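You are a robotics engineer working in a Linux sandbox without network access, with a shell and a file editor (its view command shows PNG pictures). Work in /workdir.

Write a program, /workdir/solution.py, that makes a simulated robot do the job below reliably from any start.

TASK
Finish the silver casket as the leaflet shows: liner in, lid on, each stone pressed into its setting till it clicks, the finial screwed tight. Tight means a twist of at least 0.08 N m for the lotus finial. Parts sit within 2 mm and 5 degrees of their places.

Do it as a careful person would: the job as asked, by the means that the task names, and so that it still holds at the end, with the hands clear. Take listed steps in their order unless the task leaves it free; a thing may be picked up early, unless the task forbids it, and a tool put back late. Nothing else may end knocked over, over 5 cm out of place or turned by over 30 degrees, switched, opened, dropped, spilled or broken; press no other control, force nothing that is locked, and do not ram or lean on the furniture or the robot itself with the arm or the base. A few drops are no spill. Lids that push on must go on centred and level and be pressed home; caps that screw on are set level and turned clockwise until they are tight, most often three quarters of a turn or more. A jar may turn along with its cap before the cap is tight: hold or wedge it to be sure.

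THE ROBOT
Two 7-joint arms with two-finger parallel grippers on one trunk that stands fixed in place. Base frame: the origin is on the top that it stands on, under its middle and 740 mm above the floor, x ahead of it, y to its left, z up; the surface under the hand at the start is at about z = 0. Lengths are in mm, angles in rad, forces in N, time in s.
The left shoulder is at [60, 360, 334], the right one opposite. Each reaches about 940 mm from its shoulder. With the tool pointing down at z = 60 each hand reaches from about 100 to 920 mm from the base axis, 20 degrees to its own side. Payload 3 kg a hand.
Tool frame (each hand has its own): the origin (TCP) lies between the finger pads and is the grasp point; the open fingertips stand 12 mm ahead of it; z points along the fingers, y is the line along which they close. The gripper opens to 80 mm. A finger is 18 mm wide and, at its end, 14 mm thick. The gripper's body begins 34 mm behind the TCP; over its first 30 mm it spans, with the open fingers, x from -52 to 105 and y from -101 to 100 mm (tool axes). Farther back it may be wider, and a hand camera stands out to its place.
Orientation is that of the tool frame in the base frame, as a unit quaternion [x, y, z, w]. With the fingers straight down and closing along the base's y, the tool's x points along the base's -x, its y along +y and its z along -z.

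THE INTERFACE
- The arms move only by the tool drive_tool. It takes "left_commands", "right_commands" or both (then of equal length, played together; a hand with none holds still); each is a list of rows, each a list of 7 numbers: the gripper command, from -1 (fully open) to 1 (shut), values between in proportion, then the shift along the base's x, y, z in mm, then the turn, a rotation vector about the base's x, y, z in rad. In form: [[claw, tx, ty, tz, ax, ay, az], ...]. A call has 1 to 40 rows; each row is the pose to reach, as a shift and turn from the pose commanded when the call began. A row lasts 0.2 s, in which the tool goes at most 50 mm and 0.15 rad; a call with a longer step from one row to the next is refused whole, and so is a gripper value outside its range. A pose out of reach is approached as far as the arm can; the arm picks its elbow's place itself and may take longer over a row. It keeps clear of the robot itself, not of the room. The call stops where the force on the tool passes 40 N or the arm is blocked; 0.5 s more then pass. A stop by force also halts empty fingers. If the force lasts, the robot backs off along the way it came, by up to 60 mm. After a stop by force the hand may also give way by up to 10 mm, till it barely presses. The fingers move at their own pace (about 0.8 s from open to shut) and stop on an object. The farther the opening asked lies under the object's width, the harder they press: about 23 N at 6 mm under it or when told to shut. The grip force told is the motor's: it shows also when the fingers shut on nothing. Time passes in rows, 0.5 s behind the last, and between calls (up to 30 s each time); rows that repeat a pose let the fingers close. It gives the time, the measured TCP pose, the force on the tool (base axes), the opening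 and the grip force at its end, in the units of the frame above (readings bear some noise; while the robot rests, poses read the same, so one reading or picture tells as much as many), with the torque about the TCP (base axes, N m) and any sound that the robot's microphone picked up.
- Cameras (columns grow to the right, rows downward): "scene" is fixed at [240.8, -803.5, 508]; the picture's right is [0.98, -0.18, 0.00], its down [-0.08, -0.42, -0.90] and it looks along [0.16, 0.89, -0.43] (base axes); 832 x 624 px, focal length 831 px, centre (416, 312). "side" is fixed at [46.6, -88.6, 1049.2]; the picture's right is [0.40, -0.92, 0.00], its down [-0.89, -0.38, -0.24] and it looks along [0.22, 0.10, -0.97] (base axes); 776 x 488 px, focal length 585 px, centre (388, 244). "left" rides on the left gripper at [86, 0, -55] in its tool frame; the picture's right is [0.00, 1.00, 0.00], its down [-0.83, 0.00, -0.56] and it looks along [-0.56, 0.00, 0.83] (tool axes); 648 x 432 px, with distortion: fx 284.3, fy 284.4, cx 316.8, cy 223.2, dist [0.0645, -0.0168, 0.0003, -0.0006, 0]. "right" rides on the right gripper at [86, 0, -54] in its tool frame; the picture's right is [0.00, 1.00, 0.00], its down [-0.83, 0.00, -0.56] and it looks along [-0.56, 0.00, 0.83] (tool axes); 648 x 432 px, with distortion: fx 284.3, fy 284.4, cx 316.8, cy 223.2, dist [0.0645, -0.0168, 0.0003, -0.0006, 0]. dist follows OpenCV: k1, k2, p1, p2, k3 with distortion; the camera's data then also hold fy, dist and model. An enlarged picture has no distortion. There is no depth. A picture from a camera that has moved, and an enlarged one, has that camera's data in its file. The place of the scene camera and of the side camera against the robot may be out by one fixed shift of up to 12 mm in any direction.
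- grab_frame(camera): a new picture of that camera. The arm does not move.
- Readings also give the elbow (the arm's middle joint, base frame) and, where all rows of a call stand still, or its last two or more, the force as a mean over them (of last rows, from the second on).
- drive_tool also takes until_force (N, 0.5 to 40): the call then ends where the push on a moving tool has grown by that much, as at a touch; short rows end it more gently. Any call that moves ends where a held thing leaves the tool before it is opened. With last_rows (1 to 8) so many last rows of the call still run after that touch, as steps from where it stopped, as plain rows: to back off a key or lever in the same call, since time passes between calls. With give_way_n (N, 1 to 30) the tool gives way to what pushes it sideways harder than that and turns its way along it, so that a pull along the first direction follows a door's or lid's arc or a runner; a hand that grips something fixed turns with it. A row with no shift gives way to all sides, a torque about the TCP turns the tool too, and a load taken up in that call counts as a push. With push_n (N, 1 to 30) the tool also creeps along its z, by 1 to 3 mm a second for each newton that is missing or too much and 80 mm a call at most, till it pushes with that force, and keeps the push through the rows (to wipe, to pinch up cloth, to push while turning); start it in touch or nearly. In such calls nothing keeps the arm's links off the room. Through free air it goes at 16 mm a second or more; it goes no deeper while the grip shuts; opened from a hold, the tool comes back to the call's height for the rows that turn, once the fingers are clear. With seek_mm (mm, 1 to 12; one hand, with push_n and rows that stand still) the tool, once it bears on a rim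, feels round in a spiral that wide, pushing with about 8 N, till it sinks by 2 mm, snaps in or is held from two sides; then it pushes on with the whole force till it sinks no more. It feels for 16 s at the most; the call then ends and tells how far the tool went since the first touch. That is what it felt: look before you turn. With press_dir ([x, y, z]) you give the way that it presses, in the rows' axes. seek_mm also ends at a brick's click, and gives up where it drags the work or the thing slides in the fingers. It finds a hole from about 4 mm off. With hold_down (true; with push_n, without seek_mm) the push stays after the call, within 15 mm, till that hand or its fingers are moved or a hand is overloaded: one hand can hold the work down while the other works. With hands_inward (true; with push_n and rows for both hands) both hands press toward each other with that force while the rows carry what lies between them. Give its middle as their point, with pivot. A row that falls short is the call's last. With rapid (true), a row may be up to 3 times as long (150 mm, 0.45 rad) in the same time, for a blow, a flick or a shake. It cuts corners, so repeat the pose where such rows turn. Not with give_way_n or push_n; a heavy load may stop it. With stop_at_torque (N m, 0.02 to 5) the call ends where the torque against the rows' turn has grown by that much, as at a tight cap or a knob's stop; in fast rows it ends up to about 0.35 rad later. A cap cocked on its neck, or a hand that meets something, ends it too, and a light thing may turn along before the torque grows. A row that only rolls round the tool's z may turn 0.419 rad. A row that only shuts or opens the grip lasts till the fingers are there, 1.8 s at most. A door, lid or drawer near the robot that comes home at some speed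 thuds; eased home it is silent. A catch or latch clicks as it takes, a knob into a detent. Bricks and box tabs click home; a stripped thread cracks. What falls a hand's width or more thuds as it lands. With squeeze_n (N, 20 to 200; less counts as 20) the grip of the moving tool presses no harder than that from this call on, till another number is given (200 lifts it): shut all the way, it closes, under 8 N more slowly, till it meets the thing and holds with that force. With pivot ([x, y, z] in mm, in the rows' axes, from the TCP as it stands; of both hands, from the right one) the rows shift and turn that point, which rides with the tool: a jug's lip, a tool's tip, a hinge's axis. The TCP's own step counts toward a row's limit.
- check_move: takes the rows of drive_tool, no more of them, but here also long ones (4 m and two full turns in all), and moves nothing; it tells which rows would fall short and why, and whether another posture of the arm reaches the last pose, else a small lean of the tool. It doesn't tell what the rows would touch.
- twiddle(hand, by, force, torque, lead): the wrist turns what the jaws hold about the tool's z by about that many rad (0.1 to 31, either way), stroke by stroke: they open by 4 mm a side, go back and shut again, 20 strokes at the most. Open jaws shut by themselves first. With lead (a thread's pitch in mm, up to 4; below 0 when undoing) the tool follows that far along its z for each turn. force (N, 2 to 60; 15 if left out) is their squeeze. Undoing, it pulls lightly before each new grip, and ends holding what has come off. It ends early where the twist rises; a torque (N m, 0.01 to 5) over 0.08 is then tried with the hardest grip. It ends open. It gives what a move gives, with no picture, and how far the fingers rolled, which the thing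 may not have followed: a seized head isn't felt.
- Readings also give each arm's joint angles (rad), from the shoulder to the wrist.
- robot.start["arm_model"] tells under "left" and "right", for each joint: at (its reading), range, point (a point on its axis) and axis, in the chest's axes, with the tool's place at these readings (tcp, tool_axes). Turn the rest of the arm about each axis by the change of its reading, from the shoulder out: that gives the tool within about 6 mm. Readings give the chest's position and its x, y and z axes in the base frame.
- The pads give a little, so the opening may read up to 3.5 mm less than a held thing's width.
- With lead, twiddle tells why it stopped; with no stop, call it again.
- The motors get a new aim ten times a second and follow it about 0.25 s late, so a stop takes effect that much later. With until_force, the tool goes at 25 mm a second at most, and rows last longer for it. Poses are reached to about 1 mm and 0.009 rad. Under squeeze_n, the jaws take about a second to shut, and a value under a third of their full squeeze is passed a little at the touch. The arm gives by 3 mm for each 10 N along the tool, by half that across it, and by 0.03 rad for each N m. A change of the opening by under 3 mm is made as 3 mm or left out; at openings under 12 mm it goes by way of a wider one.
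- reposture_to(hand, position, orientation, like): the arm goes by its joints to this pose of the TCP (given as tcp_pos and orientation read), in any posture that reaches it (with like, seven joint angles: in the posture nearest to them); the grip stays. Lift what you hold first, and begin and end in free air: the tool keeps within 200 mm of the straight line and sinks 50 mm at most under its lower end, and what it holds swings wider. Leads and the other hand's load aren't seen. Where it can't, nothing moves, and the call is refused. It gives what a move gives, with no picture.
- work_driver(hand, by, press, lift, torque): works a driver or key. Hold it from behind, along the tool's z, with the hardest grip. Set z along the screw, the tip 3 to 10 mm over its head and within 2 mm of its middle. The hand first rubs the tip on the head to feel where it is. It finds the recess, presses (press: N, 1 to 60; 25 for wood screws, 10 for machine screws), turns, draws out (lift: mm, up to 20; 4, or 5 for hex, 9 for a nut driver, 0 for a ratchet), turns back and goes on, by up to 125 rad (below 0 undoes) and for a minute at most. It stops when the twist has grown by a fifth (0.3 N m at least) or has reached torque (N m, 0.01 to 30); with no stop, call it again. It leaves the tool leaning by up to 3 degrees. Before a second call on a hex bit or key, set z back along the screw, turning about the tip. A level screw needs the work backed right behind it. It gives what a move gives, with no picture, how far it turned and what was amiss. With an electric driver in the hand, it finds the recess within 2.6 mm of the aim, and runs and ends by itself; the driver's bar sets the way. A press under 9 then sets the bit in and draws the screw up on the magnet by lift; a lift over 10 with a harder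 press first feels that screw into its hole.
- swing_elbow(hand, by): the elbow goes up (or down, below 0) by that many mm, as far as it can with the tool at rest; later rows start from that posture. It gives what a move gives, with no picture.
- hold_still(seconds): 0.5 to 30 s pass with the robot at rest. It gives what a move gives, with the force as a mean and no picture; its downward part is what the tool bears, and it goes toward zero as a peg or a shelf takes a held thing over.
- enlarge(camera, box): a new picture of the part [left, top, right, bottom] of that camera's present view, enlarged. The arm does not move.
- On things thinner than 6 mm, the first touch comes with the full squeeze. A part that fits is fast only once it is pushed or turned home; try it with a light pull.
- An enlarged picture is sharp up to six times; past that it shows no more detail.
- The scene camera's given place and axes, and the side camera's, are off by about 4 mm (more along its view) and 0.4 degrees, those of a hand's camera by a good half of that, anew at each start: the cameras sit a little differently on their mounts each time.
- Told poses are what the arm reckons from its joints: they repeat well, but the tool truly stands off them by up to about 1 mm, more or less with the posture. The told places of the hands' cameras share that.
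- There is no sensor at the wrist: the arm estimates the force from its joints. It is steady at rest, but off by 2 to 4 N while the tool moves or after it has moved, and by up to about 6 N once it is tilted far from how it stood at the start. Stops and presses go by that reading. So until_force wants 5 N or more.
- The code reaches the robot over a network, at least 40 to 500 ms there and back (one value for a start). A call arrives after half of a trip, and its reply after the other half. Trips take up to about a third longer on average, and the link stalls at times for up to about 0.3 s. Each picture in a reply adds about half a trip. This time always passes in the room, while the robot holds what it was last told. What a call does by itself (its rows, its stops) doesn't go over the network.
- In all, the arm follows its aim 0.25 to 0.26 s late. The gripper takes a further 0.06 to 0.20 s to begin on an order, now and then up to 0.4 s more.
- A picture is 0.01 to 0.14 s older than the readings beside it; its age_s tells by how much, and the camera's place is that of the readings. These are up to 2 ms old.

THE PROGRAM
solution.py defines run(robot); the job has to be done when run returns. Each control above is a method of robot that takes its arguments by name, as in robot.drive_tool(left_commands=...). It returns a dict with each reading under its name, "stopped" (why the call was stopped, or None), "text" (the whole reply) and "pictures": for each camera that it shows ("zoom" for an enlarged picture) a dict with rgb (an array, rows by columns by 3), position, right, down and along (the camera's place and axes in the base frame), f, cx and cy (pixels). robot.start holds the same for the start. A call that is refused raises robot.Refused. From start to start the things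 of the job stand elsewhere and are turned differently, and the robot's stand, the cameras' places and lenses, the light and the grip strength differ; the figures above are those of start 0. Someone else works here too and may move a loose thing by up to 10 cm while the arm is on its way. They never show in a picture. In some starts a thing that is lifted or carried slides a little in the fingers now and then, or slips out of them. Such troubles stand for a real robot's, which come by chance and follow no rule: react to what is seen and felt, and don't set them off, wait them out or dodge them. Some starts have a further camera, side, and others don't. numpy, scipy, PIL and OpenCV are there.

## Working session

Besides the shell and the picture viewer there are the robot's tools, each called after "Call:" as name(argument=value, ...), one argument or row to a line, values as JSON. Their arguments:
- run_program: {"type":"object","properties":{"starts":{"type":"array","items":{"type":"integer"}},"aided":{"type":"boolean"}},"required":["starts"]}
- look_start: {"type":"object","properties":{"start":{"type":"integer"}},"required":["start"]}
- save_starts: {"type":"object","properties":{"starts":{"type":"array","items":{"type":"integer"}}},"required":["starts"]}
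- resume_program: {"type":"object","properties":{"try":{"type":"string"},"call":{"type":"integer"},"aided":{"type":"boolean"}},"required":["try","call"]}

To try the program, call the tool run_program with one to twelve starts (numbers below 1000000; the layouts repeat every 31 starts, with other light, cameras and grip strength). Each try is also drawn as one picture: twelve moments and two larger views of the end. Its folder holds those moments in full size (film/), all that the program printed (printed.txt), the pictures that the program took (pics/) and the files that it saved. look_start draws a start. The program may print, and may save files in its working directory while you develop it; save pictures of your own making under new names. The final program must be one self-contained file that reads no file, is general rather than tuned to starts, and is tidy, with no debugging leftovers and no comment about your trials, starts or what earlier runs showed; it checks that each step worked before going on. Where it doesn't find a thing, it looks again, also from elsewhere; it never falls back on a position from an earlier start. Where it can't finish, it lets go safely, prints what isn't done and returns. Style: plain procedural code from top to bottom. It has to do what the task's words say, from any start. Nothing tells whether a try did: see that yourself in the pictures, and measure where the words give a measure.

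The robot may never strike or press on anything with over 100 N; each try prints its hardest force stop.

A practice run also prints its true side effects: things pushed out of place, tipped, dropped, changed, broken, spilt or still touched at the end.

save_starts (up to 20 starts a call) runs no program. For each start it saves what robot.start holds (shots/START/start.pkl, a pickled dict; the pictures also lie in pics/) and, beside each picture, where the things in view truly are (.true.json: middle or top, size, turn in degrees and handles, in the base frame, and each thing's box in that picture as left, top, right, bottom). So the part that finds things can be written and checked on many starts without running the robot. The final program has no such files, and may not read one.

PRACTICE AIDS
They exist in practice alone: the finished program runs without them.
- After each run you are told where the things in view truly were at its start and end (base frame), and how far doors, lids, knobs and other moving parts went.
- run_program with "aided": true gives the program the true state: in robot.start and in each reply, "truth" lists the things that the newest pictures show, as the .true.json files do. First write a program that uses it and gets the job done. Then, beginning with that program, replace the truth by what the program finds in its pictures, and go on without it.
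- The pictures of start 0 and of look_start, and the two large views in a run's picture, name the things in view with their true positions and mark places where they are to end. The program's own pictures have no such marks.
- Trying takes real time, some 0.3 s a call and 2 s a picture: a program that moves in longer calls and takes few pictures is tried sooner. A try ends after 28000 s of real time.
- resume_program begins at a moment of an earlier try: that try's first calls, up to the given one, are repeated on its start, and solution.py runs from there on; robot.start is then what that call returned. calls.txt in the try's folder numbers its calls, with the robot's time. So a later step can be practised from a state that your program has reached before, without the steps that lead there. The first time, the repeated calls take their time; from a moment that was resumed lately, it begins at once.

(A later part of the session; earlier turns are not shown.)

```bash
cd /workdir/dev/src; cat 55_measure.py; cat 70_handle.py
```

```text
# ---------------------------------------------------------------- measuring parts closely

# The ways that a stone may lie (upright, upside down, on its side, leaning on something):
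# the tilts to try, how far the tilt may vary, and how rare that is in the open and by a step.
RESTS = (((0,), 0.1, 0, 0), ((180,), 1.5, 4, 4), ((90,), 2, 3, 3), ((20, 45, 70), 7, 12, 3), ((115, 140, 160), 7, 14, 6))


def corners(part, T=None):
    return apply(part["pose"] if T is None else T, np.vstack(SOLIDS[part["kind"]]))


def middle(part):
    return apply(part["pose"], (0, 0, np.vstack(SOLIDS[part["kind"]])[:, 2].max() / 2))


def floors_near(point):
    """The heights of the level faces that a small part at that point may rest on, and whether
    one of them ends there."""
    floors, step = [0.0, 8.0], False        # the bench and the sorting board
    for part in state["parts"]:
        if part["kind"] in ("board", "casket", "lid"):
            *size, z = SOLIDS[part["kind"]][0].max(0)
            inside = min(size - np.abs(apply(inverse(part["pose"]), point)[:2]))
            floors += [part["pose"][2, 3] + z] * int(inside > -14)
            step |= abs(inside) < 14
    return np.array(floors), step


def stone_outline(view, kind, centre):
    """How far a stone's patch of colour reaches in each direction of a view, and in which
    directions its end is in plain sight. None if no such patch lies near the centre."""
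    tint = view["log"] @ np.float32(HUES[kind])
    tint -= np.median(tint)
    scale = magnification(view, centre)
    _, labels, stats, middles = cv2.connectedComponentsWithStats(np.uint8(tint > (0.35 if kind == "amethyst" else 0.5)))
    areas, gaps = stats[:, 4] / scale ** 2, np.linalg.norm(middles - project(view, centre), axis=1) / scale
    gaps[(areas < 30) | (areas > 520)] = np.inf
    if gaps.min() > 22:
        return None
    patch = labels == gaps.argmin()
    patch = (cv2.dilate(patch.astype(np.uint8), np.ones((7, 7))) > 0) & (tint > np.median(tint[patch]) / 2)
    patch = cv2.morphologyEx(patch.astype(np.uint8), cv2.MORPH_OPEN, np.ones((3, 3)))
    points = np.argwhere(patch)[:, ::-1]
    reach = points @ COMPASS.T
    ends = points[reach.argmax(0)]
    plain = cv2.erode(view["free"], np.ones((5, 5)))[ends[:, 1], ends[:, 0]]
    return dict(view=view, reach=reach.max(0) + 0.3, plain=plain / scale)


def outline_gaps(outline, points):
    """By how many mm the hull of the points passes the outline in each direction."""
    return ((project(outline["view"], points) @ COMPASS.T).max(-2) - outline["reach"]) * outline["plain"]


def fit_outlines(kind, outlines, start, spread, floors):
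    """Fits a stone's pose to its patches of colour, which may lack the walls that mirror the bench."""
    def gaps(x, pull):
        points = apply(varied(start, x), CORNERS[kind])
        seen = np.concatenate([outline_gaps(outline, points) for outline in outlines])
        afloat = np.abs(points[:, 2].min() - floors).min()
        return np.r_[np.arcsinh(seen / 0.25) * np.where(seen > 0, 0.3, 0.6), pull * np.tanh(afloat / 4), x / spread]

    x = np.zeros(6)
    for pull in (0, 25):
        x = least_squares(gaps, x, x_scale=np.array(spread, float), max_nfev=20, args=(pull,)).x
    return varied(start, x)


def stone_edges(kind, view, T):
    """The outline that a stone shows to a view, and the creases of its wall and base."""
    eye = apply(inverse(T), view["camera"][:3, 3])
    rings = CORNERS[kind].reshape(6, -1, 3)
    onward = np.roll(rings, -1, 1)
    facing = (np.cross(onward[:-1] - rings[:-1], rings[1:] - rings[:-1]) * (eye - rings[:-1])).sum(2) > 0
    ends = np.ones(rings.shape[1], bool)
    under, over = np.vstack([ends & (eye[2] < 0), facing]), np.vstack([facing, ends & (eye[2] > rings[-1, 0, 2])])
    level = (under != over) | under & over & np.isin(range(6), (0, 1, 3 if kind == "turquoise" else 2))[:, None]
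    upright = facing != np.roll(facing, 1, 1)
    pairs = zip(np.vstack([rings[level], rings[:-1][upright]]), np.vstack([onward[level], rings[1:][upright]]))
    return np.vstack([line(p, q, 1.0) for p, q in pairs])


def fit_stone(kind, views, T, spread):
    """Fits a stone's pose to its edges, each view being free to stand off a little. Gives the pose
    and how surely each of its edge points is in the pictures."""
    T = search_edges(views, lambda view, start: stone_edges(kind, view, start), T, spread)
    for reaches in ((0.8, 0.5), (0.6, 0.4, 0.3)):
        edges = [stone_edges(kind, view, T) for view in views]

        def model(x):
            return [(view, placed(shift(*view["camera"][:3, :2] @ slack) @ varied(T, x), own))
                    for view, own, slack in zip(views, edges, x[6:].reshape(-1, 2))]

        x, _ = fit_edges(model, spread + [0.3, 0.3] * len(views), reaches)
        T, seen = varied(T, x), model(x)
    return T, np.concatenate([crispness(*pair) for pair in seen])


def locate_stone(part, views):
    """A loose stone's pose, whichever way it lies; None if it is not there."""
    kind, guess = part["kind"], middle(part)
    dump("stone", kind, views, part["pose"], None)  #D
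    outlines = [outline for outline in (stone_outline(view, kind, guess) for view in views) if outline]
    if len(outlines) < min(len(views), 2):
        return None
    views = [outline["view"] for outline in outlines]
    centres = [2 * (o["reach"] @ COMPASS) / len(COMPASS) for o in outlines]
    centre = least_squares(lambda p: np.r_[np.ravel([project(o["view"], p) - c for o, c in zip(outlines, centres)]),
                                           p[2] - guess[2]], guess).x
    rolls = {"turquoise": (0, 45, 90, 135), "amethyst": (0, 45), "garnet": (0,)}[kind]
    floors, step = floors_near(centre)
    fits = []
    for tilts, loose, *rarity in RESTS:
        tries = [shift(*centre) @ turn(z=yaw) @ turn(y=tilt) @ turn(z=roll) @ shift(z=-4.5)
                 for tilt in tilts for roll in rolls for yaw in range(0, 360, 15)]
        misfit = 0
        for outline in outlines:
            gaps = outline_gaps(outline, np.array([apply(T, CORNERS[kind]) for T in tries]))
            misfit = misfit + ((gaps - gaps @ COMPASS @ COMPASS.T * 2 / len(COMPASS)) ** 2).sum(1)
        rough = fit_outlines(kind, outlines, tries[misfit.argmin()], [4, 4, 4, 3 * loose, 3 * loose, 30], floors)
        T, sureness = fit_stone(kind, views, rough, [0.7, 0.7, 0.5, loose, loose, 4])
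        afloat = np.clip(min(corners(part, T)[:, 2].min() - floors, key=abs), -4, 4)
        score = (sureness - 0.65).sum() / len(views) - 1.4 * afloat ** 2 - rarity[int(step)]
        fits.append((score, sureness.mean(), above(T, -afloat / 2 * (abs(afloat) < 4))))
    _, quality, T = max(fits, key=lambda fit: fit[0])
    state["last fits"] = fits  #D
    trace("stone", kind, show(T), [(round(lean(f[2])), round(f[0]), round(float(f[1]), 2)) for f in fits])  #D
    return T if quality > 0.45 else None


def finial_edges(view, T):
    """The outline that the finial, collar and bud, shows to a view."""
    pieces = [CORNERS["finial"][keep] for keep in (CORNERS["finial"][:, 2] <= 9, CORNERS["finial"][:, 2] >= 9)]
    pixels = [project(view, apply(T, piece)).astype(np.float32) for piece in pieces]
    edges = []
    for piece, own, other in zip(pieces, pixels, pixels[::-1]):
        hull = piece[cv2.convexHull(own, returnPoints=False)[:, 0]]
        outline = np.vstack([line(p, q, 1.2) for p, q in zip(hull, np.roll(hull, -1, 0))])
        inside = [cv2.pointPolygonTest(cv2.convexHull(other), tuple(p), True) for p in project(view, apply(T, outline[:, 0]))]
        edges.append(outline[np.array(inside) < -1])
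    return np.vstack(edges)


def visible_edges(kind, view, T):
    if kind == "finial":
        return finial_edges(view, T)
    skirt = SKIRTS.get(kind, EDGES[kind][:0])
    outward = ((apply(inverse(T), view["camera"][:3, 3]) - skirt[:, 0]) * np.cross(skirt[:, 1], (0, 0, 1))).sum(1)
    return np.vstack([EDGES[kind], skirt[outward > 12]])


def fit_shape(kind, views, start, spread):
    """Fits the pose of a part that is known by its edges. Gives the pose and the fit's quality."""
    def shape(view, T):
        return visible_edges(kind, view, T)

    dump("shape", kind, views, start, spread)  #D
    start = search_edges(views, shape, start, spread)
    for reaches in ((0.8,), (0.8,), (0.6, 0.4)):
        start = slide_edges(views, shape, start, 0.35)[1]       # a fit may have caught the edge next to the right one
        edges = [shape(view, start) for view in views]
        x, quality = fit_edges(lambda x: [(v, placed(varied(start, x), e)) for v, e in zip(views, edges)],
                               np.maximum(spread, 0.3), reaches)
        start = varied(start, x)
    return start, quality


def best_shape(kind, views, tries, enough):
    """The best of the fits from several starts and spreads; stops at one that is good enough."""
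    fits = []
    for start, spread in tries:
        fits.append(fit_shape(kind, views, start, spread))
        if fits[-1][1] > enough:
            break
    T, quality = max(fits, key=lambda fit: fit[1])
    trace("shape", kind, show(T), [round(float(f[1]), 2) for f in fits])  #D
    return T, quality


def locate_finial(part, views):
    """The loose finial's pose, lying or standing; None if it is not there."""
    x, y, z = middle(part)
    dump("loc", "finial", views, part["pose"], None)  #D
    floors = floors_near((x, y, z))[0]
    floor = floors[np.abs(z - (17 if lean(part["pose"]) < 45 else 10.3) - floors).argmin()]
    starts = [shift(x, y, floor + 10.3) @ turn(z=yaw) @ shift(x=-17) @ turn(y=90) for yaw in range(0, 360, 12)]
    found = sorted((slide_edges(views, finial_edges, T, 0.9) for T in starts + [shift(x, y, floor)]), key=lambda f: -f[0])
    T, quality = best_shape("finial", views, [(T, [0.8, 0.8, 0.8, 0.2, 0.2, 4]) for _, T in found[:8]], 0.7)
    trace("   finial scores", [round(float(f[0]), 2) for f in found[:6]])  #D
    return T if quality > 0.55 and np.linalg.norm(apply(T, (0, 0, 17)) - (x, y, z)) < 25 else None


def locate_box(part, views):
    """The pose of the casket, the liner or the lid; None if it is not there."""
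    kind, guess = part["kind"], part["pose"]
    floors = np.array({"casket": [0], "liner": [0, 8, 16, 52], "lid": [0, 8, 46, 52]}[kind])
    flat = shift(*guess[:2, 3], floors[np.abs(floors - guess[2, 3]).argmin()]) @ turn(z=heading(guess))
    T, quality = best_shape(kind, views, [(flat, [k, k, 0.1, 0.05, 0.05, 0.7 * k]) for k in (3, 6, 1.5)], 0.75)
    if quality > 0.55 and abs(T[2, 3] - flat[2, 3]) < 2.6 and lean(T) < 1.5:
        return T
    if part.get("set"):
        return None
    T, quality = best_shape(kind, views, [(guess, [k] * 6) for k in (2, 4, 7, 7, 10, 10)], 0.75)
    return T if quality > 0.55 else None


def locate(part, views):
    """Measures a part anew. False if it is not where it was."""
    T = (locate_stone if part["kind"] in STONES else locate_finial if part["kind"] == "finial" else locate_box)(part, views)
    if T is None or any(other is not part and other.get("set") and apart(other["pose"], T)[0] < 6 for other in parts_of(part["kind"])):
        return False
    part["pose"] = T
    check(part)  #D
    return True


def view_of(hand, part):
    """A close view of a part."""
    points = apply(part["pose"], EDGES["casket"][:, 0]) if part["kind"] == "casket" else corners(part)
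    return close_view(hand, points, 12 if part["kind"] in CORNERS else 8)


def past_load(view):
    """The view without what lies behind the held part."""
    hidden = np.zeros_like(view["free"])
    if state["held"]:
        outline = project(view, apply(view["tool"], corners(*state["held"][1:])))
        cv2.fillConvexPoly(hidden, cv2.convexHull(outline.astype(np.int32)), 1)
    return dict(view, free=view["free"] * (1 - cv2.dilate(hidden, np.ones((9, 9)))))


# ---------------------------------------------------------------- taking up and putting down

def foreseen(hand, T):
    """The view that a hand's camera will have when the tool is at T, without a picture."""
    view = dict(state["lens"][hand], tool=T, camera=T @ state["mount"][hand], opening=state["opening"][hand])
    return past_load(dict(view, free=unobstructed(view)))


def in_sight(view, points):
    """The share of the points that a view has in plain sight."""
    return sample(view["free"], project(view, points)[:, None]).mean()


def slant(view, part):
    """How far from the vertical a view looks at a part; None if it does not have the whole part in plain sight."""
    ray = np.linspace(middle(part), view["camera"][:3, 3], 30)[2:]
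    if in_sight(view, middle(part) + 1.3 * (corners(part) - middle(part))) == 1 and (ray[:, 2] > state["heights"][2][cells(ray)]).all():
        return np.degrees(np.arccos(unit(ray[-1] - ray[0])[2]))
    return None


def side_steps(hand, part):
    """Tool poses a step from the present one that show a part from other directions: for a large
    part the fullest view, for a small one the steepest and the flattest view that can be had."""
    hover = tool(hand)
    axes = np.array([unit(np.cross(hover[:3, 1], (0, 0, -1))), hover[:3, 1], (0, 0, 1)])
    steps = [step for step in lattice(range(-90, 91, 30), (0, -70, 70), (0, 30)) if step[:2].any()]
    views = [foreseen(hand, shift(*step @ axes) @ hover) for step in steps]
    if part["kind"] in CORNERS:
        slants = [slant(view, part) for view in views]
        faults = [[np.inf if angle is None else abs(angle - best) for angle in slants] for best in (5, 62)]
    else:
        rim = apply(part["pose"], EDGES[part["kind"]][:, 0])
        faults = [[-40 * in_sight(view, rim) + np.linalg.norm(step - (-70, 0, 0)) / 6 for view, step in zip(views, steps)]]
    places = []
    for costs in faults + np.linalg.norm(steps, axis=1) / 10:
        tools = (views[i]["tool"] for i in np.argsort(costs)[:20] if np.isfinite(costs[i]))
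        places.append(next((T for T in tools if way_is_clear(hand, T)), None))
    return [T for T in places if T is not None]


def look_from_above(hand, part):
    """Measures the part under the hand, from there and from a step or two aside."""
    hover, views = tool(hand), []
    for place in side_steps(hand, part) + [hover]:
        if views and place is not hover:
            move(hand, hover, stride=25)
        move(hand, place, stride=25, rest=2)
        views.append(past_load(view_of(hand, part)))
    return locate(part, views)


def inspect(part):
    """Measures a part from wherever a hand can look down on it. False if it is not there."""
    targets = [shift(*middle(part)) @ shift(z=height) @ downward(yaw, tilt)
               for yaw in range(0, 360, 30) for tilt in (0, 30) for height in (70, 120)]
    map_obstacles()
    hand = travel_to_any(targets, costs=[T[2, 3] / 40 for T in targets])
    if hand:
        map_obstacles(without=part if part["kind"] in CORNERS else None)
        set_opening(hand, 60)
    return bool(hand) and look_from_above(hand, part)


def approach(part, job):
    """Brings a hand over a part and measures it there. Gives the plan for taking it up, or None
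    if the part is not there or out of the hands' reach."""
    hand, looks = None, 0
    for _ in range(14):
        plan, height = best_plan(part, job, hand, looks ** 2), hover_height(part)
        trace("plan", part["kind"], middle(part), plan and (plan["hand"][0], round(float(plan["cost"]), 1), plan["final"], round(heading(plan["tool"]) + 180), round(np.degrees(np.arcsin(plan["tool"][2, 0]))), plan["after"], round(plan["opening"])))  #D
        if plan is None and looks:
            break
        if plan is None:
            there = inspect(part)
        else:
            gap, angle = apart(tool(plan["hand"]), above(plan["tool"], height))
            if plan["hand"] == hand and gap < 12 and angle < 10:
                return plan
            hand = plan["hand"] if travel(plan["hand"], plan["tool"], plan["q"], height) else None
            if hand is None:
                continue
            set_opening(hand, max(plan["opening"], 40))
            there = look_from_above(hand, part)
        if not there:
            state["missing"].append((part["kind"], middle(part)))
            survey()
            return None
        looks += 1
    part["score"] = 0       # others of its kind come first
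    return None


def squared(part, T):
    """A part's pose once the fingers of the tool at T have turned it square to their pads."""
    if part["kind"] in ROUND or lean(part["pose"]) > 8:
        return part["pose"]
    return part["pose"] @ turn(z=(heading(T) - heading(part["pose"]) + 45) % 90 - 45)


def take_up(hand, part, target, opening):
    """Grips a part from above and lifts it. False if something is in the fingers' way or the grip fails."""
    entry = shift(*part["pose"][:3, 2] * 22 * askew(part)) @ target      # a leaning box is entered along its axis
    height = tool(hand)[2, 3] - entry[2, 3]
    state["opening"][hand] = opening
    settle(hand, above(entry, height), within=1.0)
    if not (lower(hand, height - 6) or lower(hand, 5, stride=1.2)):
        settle(hand, target, within=0.5, until_force=9)
        set_opening(hand, 0)
        trace("gripped", part["kind"], "width", reading(hand, "width"), "off", difference(target, tool(hand))[0])  #D
        hold = inverse(tool(hand)) @ squared(part, tool(hand))
        hold[1, 3] -= apply(hold, (0, 0, GRIPS[part["kind"]][0]))[1]
        if holds(hand, part):
            nudge(hand, (0, 0, 12), stride=3, rest=2)
            if holds(hand, part):
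                state["held"] = (hand, part, hold)
            else:
                trace("grip lost", reading(hand, "width"))  #D
                lower(hand, 12, stride=1.5, force=6)
        if not state["held"]:
            set_opening(hand, opening)
    else: trace("blocked", difference(target, tool(hand))[0])  #D
    nudge(hand, (0, 0, target[2, 3] + 45 - tool(hand)[2, 3]), stride=12)
    return bool(state["held"])


def let_go(by):
    """Opens the holding hand a little and draws it straight up."""
    hand, part, hold = state["held"]
    part["pose"], state["held"] = tool(hand) @ hold, None
    set_opening(hand, reading(hand, "width") + by)
    nudge(hand, (0, 0, 24), stride=6)


def put_down(job, tilt):
    """Sets the held part down on a free spot, the tool at that tilt or as near it as can be."""
    hand, part, _ = state["held"]
    for share in (1, 0.85, 0.6, 0):
        for target, q in ways_down(job, tilt * share)[:5]:
            if travel(hand, target, q, 25):
                if not lower(hand, tool(hand)[2, 3] - target[2, 3] - 5, force=8):
                    lower(hand, 5.4, stride=1, force=6)
                let_go(by=12)
                part["pose"] = rested(part, part["pose"], state["heights"][2][cells(middle(part))])
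                trace("put down", show(part["pose"]), "tilt", tilt * share)  #D
                return
    raise Stuck(f"there is no room to put the {part['kind']} down")
```

```bash
cd /workdir/dev/src; cat 60_plan.py
```

```text
# ---------------------------------------------------------------- planning grips

ROUND = ("lid", "garnet", "finial")         # gripped on a round part, from any side
# Where a part is gripped: the height of that point on its axis, how far ahead of the TCP the
# point is best held, and how far at the most.
GRIPS = {"liner": (22, 0, 8), "lid": (19, 7, 10), "finial": (16, 6.5, 10), **dict.fromkeys(STONES, (3.15, 6, 12.2))}
HOVER = {"liner": 90, "lid": 70, **dict.fromkeys(CORNERS, 45)}     # a part is measured from that high over its grip
TILTS = (0, 10, 20, 30, 40, 48, 55, -10, -20, -27, -33)


def width_along(part, axis):
    """The part's width where it is gripped, along an axis of the base frame."""
    if part["kind"] in CORNERS:
        return np.ptp(corners(part) @ axis)
    return {"liner": 6.0, "lid": 16.0}[part["kind"]]


def closing_yaws(part, step):
    """The tool's headings for gripping a part, each with how far the pads then are from square."""
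    kind, R = part["kind"], part["pose"][:3, :3]
    if kind in ROUND:
        first = R[:, 2] if abs(R[2, 2]) < 0.97 else np.array([1, 0, 0])
    else:
        first = R[:, np.abs(R[2, :2]).argmin()]
    for yaw in np.degrees(np.arctan2(first[1], first[0])) + np.arange(0, 360, step):
        across = np.abs(turn(z=yaw)[:3, 1] @ R)
        square = np.hypot(*across[:2]) if kind in ROUND else across[0] if kind == "liner" else across[:2].max()
        yield yaw, np.degrees(np.arccos(min(square, 1)))


def pad_place(kind, slopes):
    """Where on the pads (across, ahead) to hold a part so that at each tilt the fingertips keep a gap
    to the floor, which lies so far under the gripped point, and the hand's body stays off it."""
    across = np.arange(-6, 6.1, 1)
    ahead = np.full(len(across), GRIPS[kind][1], float)
    for tilt, floor, gap in slopes:
        down = -downward(0, tilt)[2, :3]
        depth = max(FINGERTIP * down[2] + 8.4 * abs(down[0]) + gap, (HAND_BODY @ down).max() + min(gap + 1.5, 2.8))
        ahead = np.maximum(ahead, (depth - across * down[0] - floor) / down[2])
    best = (ahead + 0.25 * np.abs(across) + 9 * (ahead >= GRIPS[kind][2])).argmin()
    return across[best], ahead[best]


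def resting_lean(kind, leaning):
    """The lean at which a part comes to rest when it is let go at this lean."""
    if kind == "finial":
        return 0 if leaning < 17 else 90
    return 0 if leaning < 38 else 90 if leaning < 103 else 180


def rested(part, T, floor):
    """The pose in which a part comes to rest on a floor when it is let go at T."""
    centre, axis = middle(dict(part, pose=T)), unit(np.cross((0, 0, 1), T[:3, 2]))
    T = shift(*centre) @ turn(*axis * (resting_lean(part["kind"], lean(T)) - lean(T))) @ shift(*-centre) @ T
    return above(T, floor - corners(part, T)[:, 2].min())


def grips(part, yaw_step, tilts=TILTS, gaps=(2.7, 1.3, 3.8)):
    """The ways to grip a part: the tool's pose, its opening, the tilt to let go at, a cost, and
    whether the part sits square enough in it to go straight to its place. A gap is the fingertips' height
    over a small part's floor."""
    kind, T = part["kind"], part["pose"]
    point = apply(T, (0, 0, GRIPS[kind][0]))
    solid, upright = corners(part), lean(T) < 8
    for yaw, skew in closing_yaws(part, yaw_step):
        axis = turn(z=yaw)[:3, 1]
        if kind == "liner" and skew > 16:
            continue
        lengthwise = kind != "turquoise" or abs(axis @ T[:3, 1]) > 0.7
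        opening = width_along(part, axis) + (10 if kind in CORNERS else 20)
        for tilt in tilts:
            for after in TILTS if tilts is TILTS and not upright else [tilt]:
                spin = turn(*axis * (after - tilt))[:3, :3]
                leaning = np.degrees(np.arccos(np.clip(spin[2] @ T[:3, 2], -1, 1)))
                rest = resting_lean(kind, leaning)
                if after != tilt and rest >= max(resting_lean(kind, lean(T)), 1):
                    continue
                for gap in gaps if kind in CORNERS else (0,):
                    spot = point + (0, 0, max(gap - 2.7, 0))        # a shallow grip takes the part higher up
                    floors = [((spot - solid) @ up).max() if gap else 14 if kind == "liner" else 5 for up in ((0, 0, 1), spin[2])]
                    across, ahead = pad_place(kind, [(tilt, floors[0], gap), (after, floors[1], -2)])     # it may drop a little
                    final = upright and skew < 3 and lengthwise and gap in (0, 2.7)
                    cost = skew / 12 + (abs(tilt) + abs(after)) / 60 + 0.4 * (tilt < -25) + 0.4 * (after < -25) + max(gap - 3.3, 0)
                    if upright:
                        cost += 0.3 * (gap == 1.3)
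                    else:
                        cost += rest / 10 + max(leaning - rest - 8, 0) / 10 + 2 * (not lengthwise) + 0.6 * max(ahead - 9, 0)
                    if ahead < GRIPS[kind][2]:
                        yield dict(tool=shift(*spot) @ downward(yaw, tilt) @ shift(-across, 0, -ahead),
                                   opening=opening, after=after, final=final, cost=cost)


def askew(part):
    """Whether the part is a liner or a lid that leans on something."""
    return part["kind"] not in CORNERS and lean(part["pose"]) >= 8


def askew_grips(part):
    """The ways to grip a leaning box: as if it lay level, or the liner across its outer walls."""
    liner = part["kind"] == "liner"
    for grip in grips(dict(part, pose=np.eye(4)), 90 if liner else 15):
        for way in [grip] + [dict(grip, tool=turn(z=90) @ grip["tool"], opening=80, final=False)] * liner:
            T = part["pose"] @ way["tool"]
            yield dict(way, tool=T, cost=way["cost"] + (180 - lean(T)) / 20 + 4 * abs(T[2, 1]))


def hover_height(part):
    return HOVER[part["kind"]] + 0.7 * lean(part["pose"]) * askew(part)


def off_centre(part, options):
    """The grips shifted aside, so that one closing finger sweeps the part over the level floor to the other."""
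    floor = corners(part)[:, 2].min()
    for grip in options:
        for share in (0, 0.5, -0.5, 1, -1):
            offset = share * (82 - max(grip["opening"], 20)) / 2
            T = grip["tool"] @ shift(y=offset)
            if abs(state["heights"][2][cells(T[:3, 3])] - floor) < 3:
                yield dict(grip, tool=T, opening=min(grip["opening"] + 2 * abs(offset), 80), final=False,
                           cost=grip["cost"] + 2 * abs(share))


def symmetries(kind):
    return range(0, 360, {"garnet": 15, "finial": 15, "amethyst": 90}.get(kind, 180))


def reachable(hand, tools, costs, height):
    """The tool poses that the hand reaches from that height over them, easiest first: the cost,
    the number of the pose and the posture at that height."""
    usable = np.flatnonzero(np.isfinite(costs))
    if not len(usable):
        return []
    targets = np.array(tools)[usable]
    q, effort = postures(hand, shift(z=height) @ targets)
    lower_q, reached = solve_joints(hand, targets, q, 10, relax=0.03)
    effort[~reached | (arm_clearance(hand, lower_q) < 0)] = np.inf
    return sorted([(costs[i] + effort[k], i, q[k]) for k, i in enumerate(usable) if np.isfinite(effort[k])], key=lambda o: o[0])


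def placings(hand, part, hold, job):
    """The ways to put a part, held like that, in its place, easiest first: the cost, the tool's
    pose, and the posture and height from which the tool comes down."""
    tools = [seat(job) @ shift(z=job["proud"]) @ turn(z=by) @ inverse(hold) for by in symmetries(part["kind"])]
    opening = width_along(part, (part["pose"] @ inverse(hold))[:3, 1]) + 5
    costs = body_crowding(tools) + (finger_crowding(tools, opening) if part["kind"] in STONES else 0)
    ways = []
    for height in (HOVER[part["kind"]], CEILING - tools[0][2, 3]):
        ways = [(cost, tools[i], q, height) for cost, i, q in reachable(hand, tools, costs, height)] or ways
        if ways and ways[0][2][5] > 0:
            break
    return ways


def seat(job):
    return job["host"]["pose"] @ shift(*job["at"])


def easiest_placing(part, job):
    """The least that it costs to put a part in its place, the hand that does it so, and the tool's
    tilt: none, but for a stone whose setting lies close under a shoulder."""
    seated = dict(part, pose=seat(job))
    map_obstacles(without=part)
    for tilt in (0, -10, -20) if part["kind"] in STONES else (0,):
        holds = [inverse(grip["tool"]) @ seat(job) for grip in grips(seated, 45, [tilt]) if grip["final"]][:4]
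        ways = [(way[0], hand, tilt) for hand in HANDS for hold in holds for way in placings(hand, seated, hold, job)]
        if ways:
            return min(ways)
    raise Stuck(f"neither hand reaches the {part['kind']}'s place")


def ranked(part, job, options, settled, loyalty):
    """The best few of the grips, each with the hand and the posture for it. Loyalty is the cost of
    turning the settled hand from where it is."""
    options = [dict(option, final=option["final"] and option["after"] == job["tilt"]) for option in options]
    sunk = np.clip(state["heights"][2][cells(middle(part))] - corners(part)[:, 2].min(), 0, 1.2)
    tools = shift(z=sunk) @ np.array([option["tool"] for option in options])    # a part rests on its floor
    openings = np.array([np.ceil(option["opening"] / 2) * 2 for option in options])
    detour = 4 + 1.5 * job["detours"]           # the cost of putting the part down on the way
    costs = np.array([option["cost"] + detour * (not option["final"]) for option in options]) + body_crowding(tools)
    costs[clearance(shift(z=hover_height(part) / 2) @ tools, HAND_BODY, 2) < 0] = np.inf
    for opening in set(openings[np.isfinite(costs)]):
        same = np.isfinite(costs) & (openings == opening)
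        costs[same] += finger_crowding(tools[same], opening, shutting=True)
    found = []
    for hand in HANDS:
        extra = 0.7 * state["parked"][hand] + np.zeros(len(options))
        if settled:
            extra += [loyalty * (min(apart(tool(hand), T)[1] / 12, 1) if hand == settled else 2) for T in tools]
        order = np.argsort(costs + extra)
        ways = []
        for batch in (order[:60], order[60:240], order[240:1200:4]):
            if not ways or ways[0][0] > (costs + extra)[batch].min(initial=np.inf) + 2:
                ways += reachable(hand, tools, np.where(np.isin(np.arange(len(order)), batch), costs + extra, np.inf), hover_height(part))
                ways.sort(key=lambda way: way[0])
        for cost, i, q in ways[:14]:
            if any(plan["cost"] < cost for plan in found):
                break
            plan = dict(options[i], hand=hand, q=q)
            if plan["final"]:
                ends = placings(hand, part, inverse(plan["tool"]) @ part["pose"], job)
                effort = (ends[0][0] - job["ease"]) / 2 if ends else np.inf
                plan["final"] = effort < detour
                cost += min(effort, detour)
            found.append(dict(plan, cost=cost))
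    return sorted(found, key=lambda plan: plan["cost"])


def best_plan(part, job, settled=None, loyalty=0):
    """The best way to take up a part; None if there is none."""
    map_obstacles(without=part)
    if askew(part):
        return next(iter(ranked(part, job, list(askew_grips(part)), settled, loyalty)), None)
    options = list(grips(part, 15))
    found = ranked(part, job, options, settled, loyalty)
    if not found or found[0]["cost"] > min(option["cost"] for option in options) + 15:
        found += ranked(part, job, options[:1] + list(off_centre(part, grips(part, 7.5))), settled, loyalty)
    if not found:
        found = ranked(part, job, options[:1] + list(off_centre(part, grips(part, 4, np.arange(-37, 57, 1.5), (1.3, 3.8, 5.6)))), settled, loyalty)
    return min(found, key=lambda plan: plan["cost"], default=None)


def free_spots(hand, part, job):
    """Open, level places on the bench where this hand can leave a part for the hand that sets it."""
    heights = state["heights"][2]
    room = np.maximum(distance_within((heights < 1) & (MAP_X > 0)), distance_within(np.abs(heights - 8) < 1) - 30)
    room -= 18 if part["kind"] in CORNERS else 44
    scores = np.minimum(room, 32) / 8 + np.minimum(distance_within(heights < 35), 115) / 40
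    scores -= np.hypot(MAP_X - seat(job)[0, 3], MAP_Y - seat(job)[1, 3]) / 400
    for arm in (hand, job["setter"]):
        scores -= np.maximum(np.abs(np.hypot(MAP_X - 60, MAP_Y - 360 * SIDE[arm]) - 540) - 150, 0) / 30
    scores[room < 3] = -np.inf
    return [(MAP_X[at], MAP_Y[at], float(heights[at]), -scores[at]) for at in peaks(scores, 10, 55, -20)]


def ways_down(job, tilt):
    """The tool poses and postures for leaving the held part on a free spot, the tool at that tilt;
    first those after which the part is easiest to take up again."""
    hand, part, hold = state["held"]
    map_obstacles(without=part)
    tools, costs, floors = [], [], []
    for x, y, z, cost in free_spots(hand, part, job):
        for T in (downward(yaw, tilt) for yaw in range(0, 360, 20)):
            centre = middle(dict(part, pose=T @ hold))
            lowest = min(apply(T, points)[:, 2].min() - gap
                         for points, gap in ((corners(part, hold), 0), (finger_points(0), 0.6), (HAND_BODY, 2.6)))
            tools.append(shift(x - centre[0], y - centre[1], z - lowest) @ T)
            outward = unit(np.array([x - 60, y - 360 * SIDE[hand]]))
            costs.append(cost + 2 * abs((T @ hold)[:2, 2] @ outward + 0.3))     # a lying part's top to the side
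            floors.append(z)
    if not tools:
        return []
    costs = (costs + body_crowding(tools) + finger_crowding(tools, float(reading(hand, "width")) + 12)
             + crowding(tools, corners(part, hold), ((4, -1, np.inf), (16, -1, 1))))
    found = []
    for cost, i, q in reachable(hand, tools, costs, 25):
        if len(found) == 20 or len(found) > 3 and min(way[0] for way in found) < cost / 2 + 1.5:
            break
        if not any(np.less(apart(tools[i], way[1]), (30, 50)).all() for way in found):
            part["pose"] = rested(part, tools[i] @ hold, floors[i])
            plan = best_plan(part, job)
            found.append((cost / 2 + (plan["cost"] if plan else 50), tools[i], q))
    trace("ways down", [(round(float(way[0]), 1), *way[1][:2, 3].round().astype(int).tolist()) for way in sorted(found, key=lambda way: way[0])[:4]], len(found))  #D
    return [way[1:] for way in sorted(found, key=lambda way: way[0])]
```

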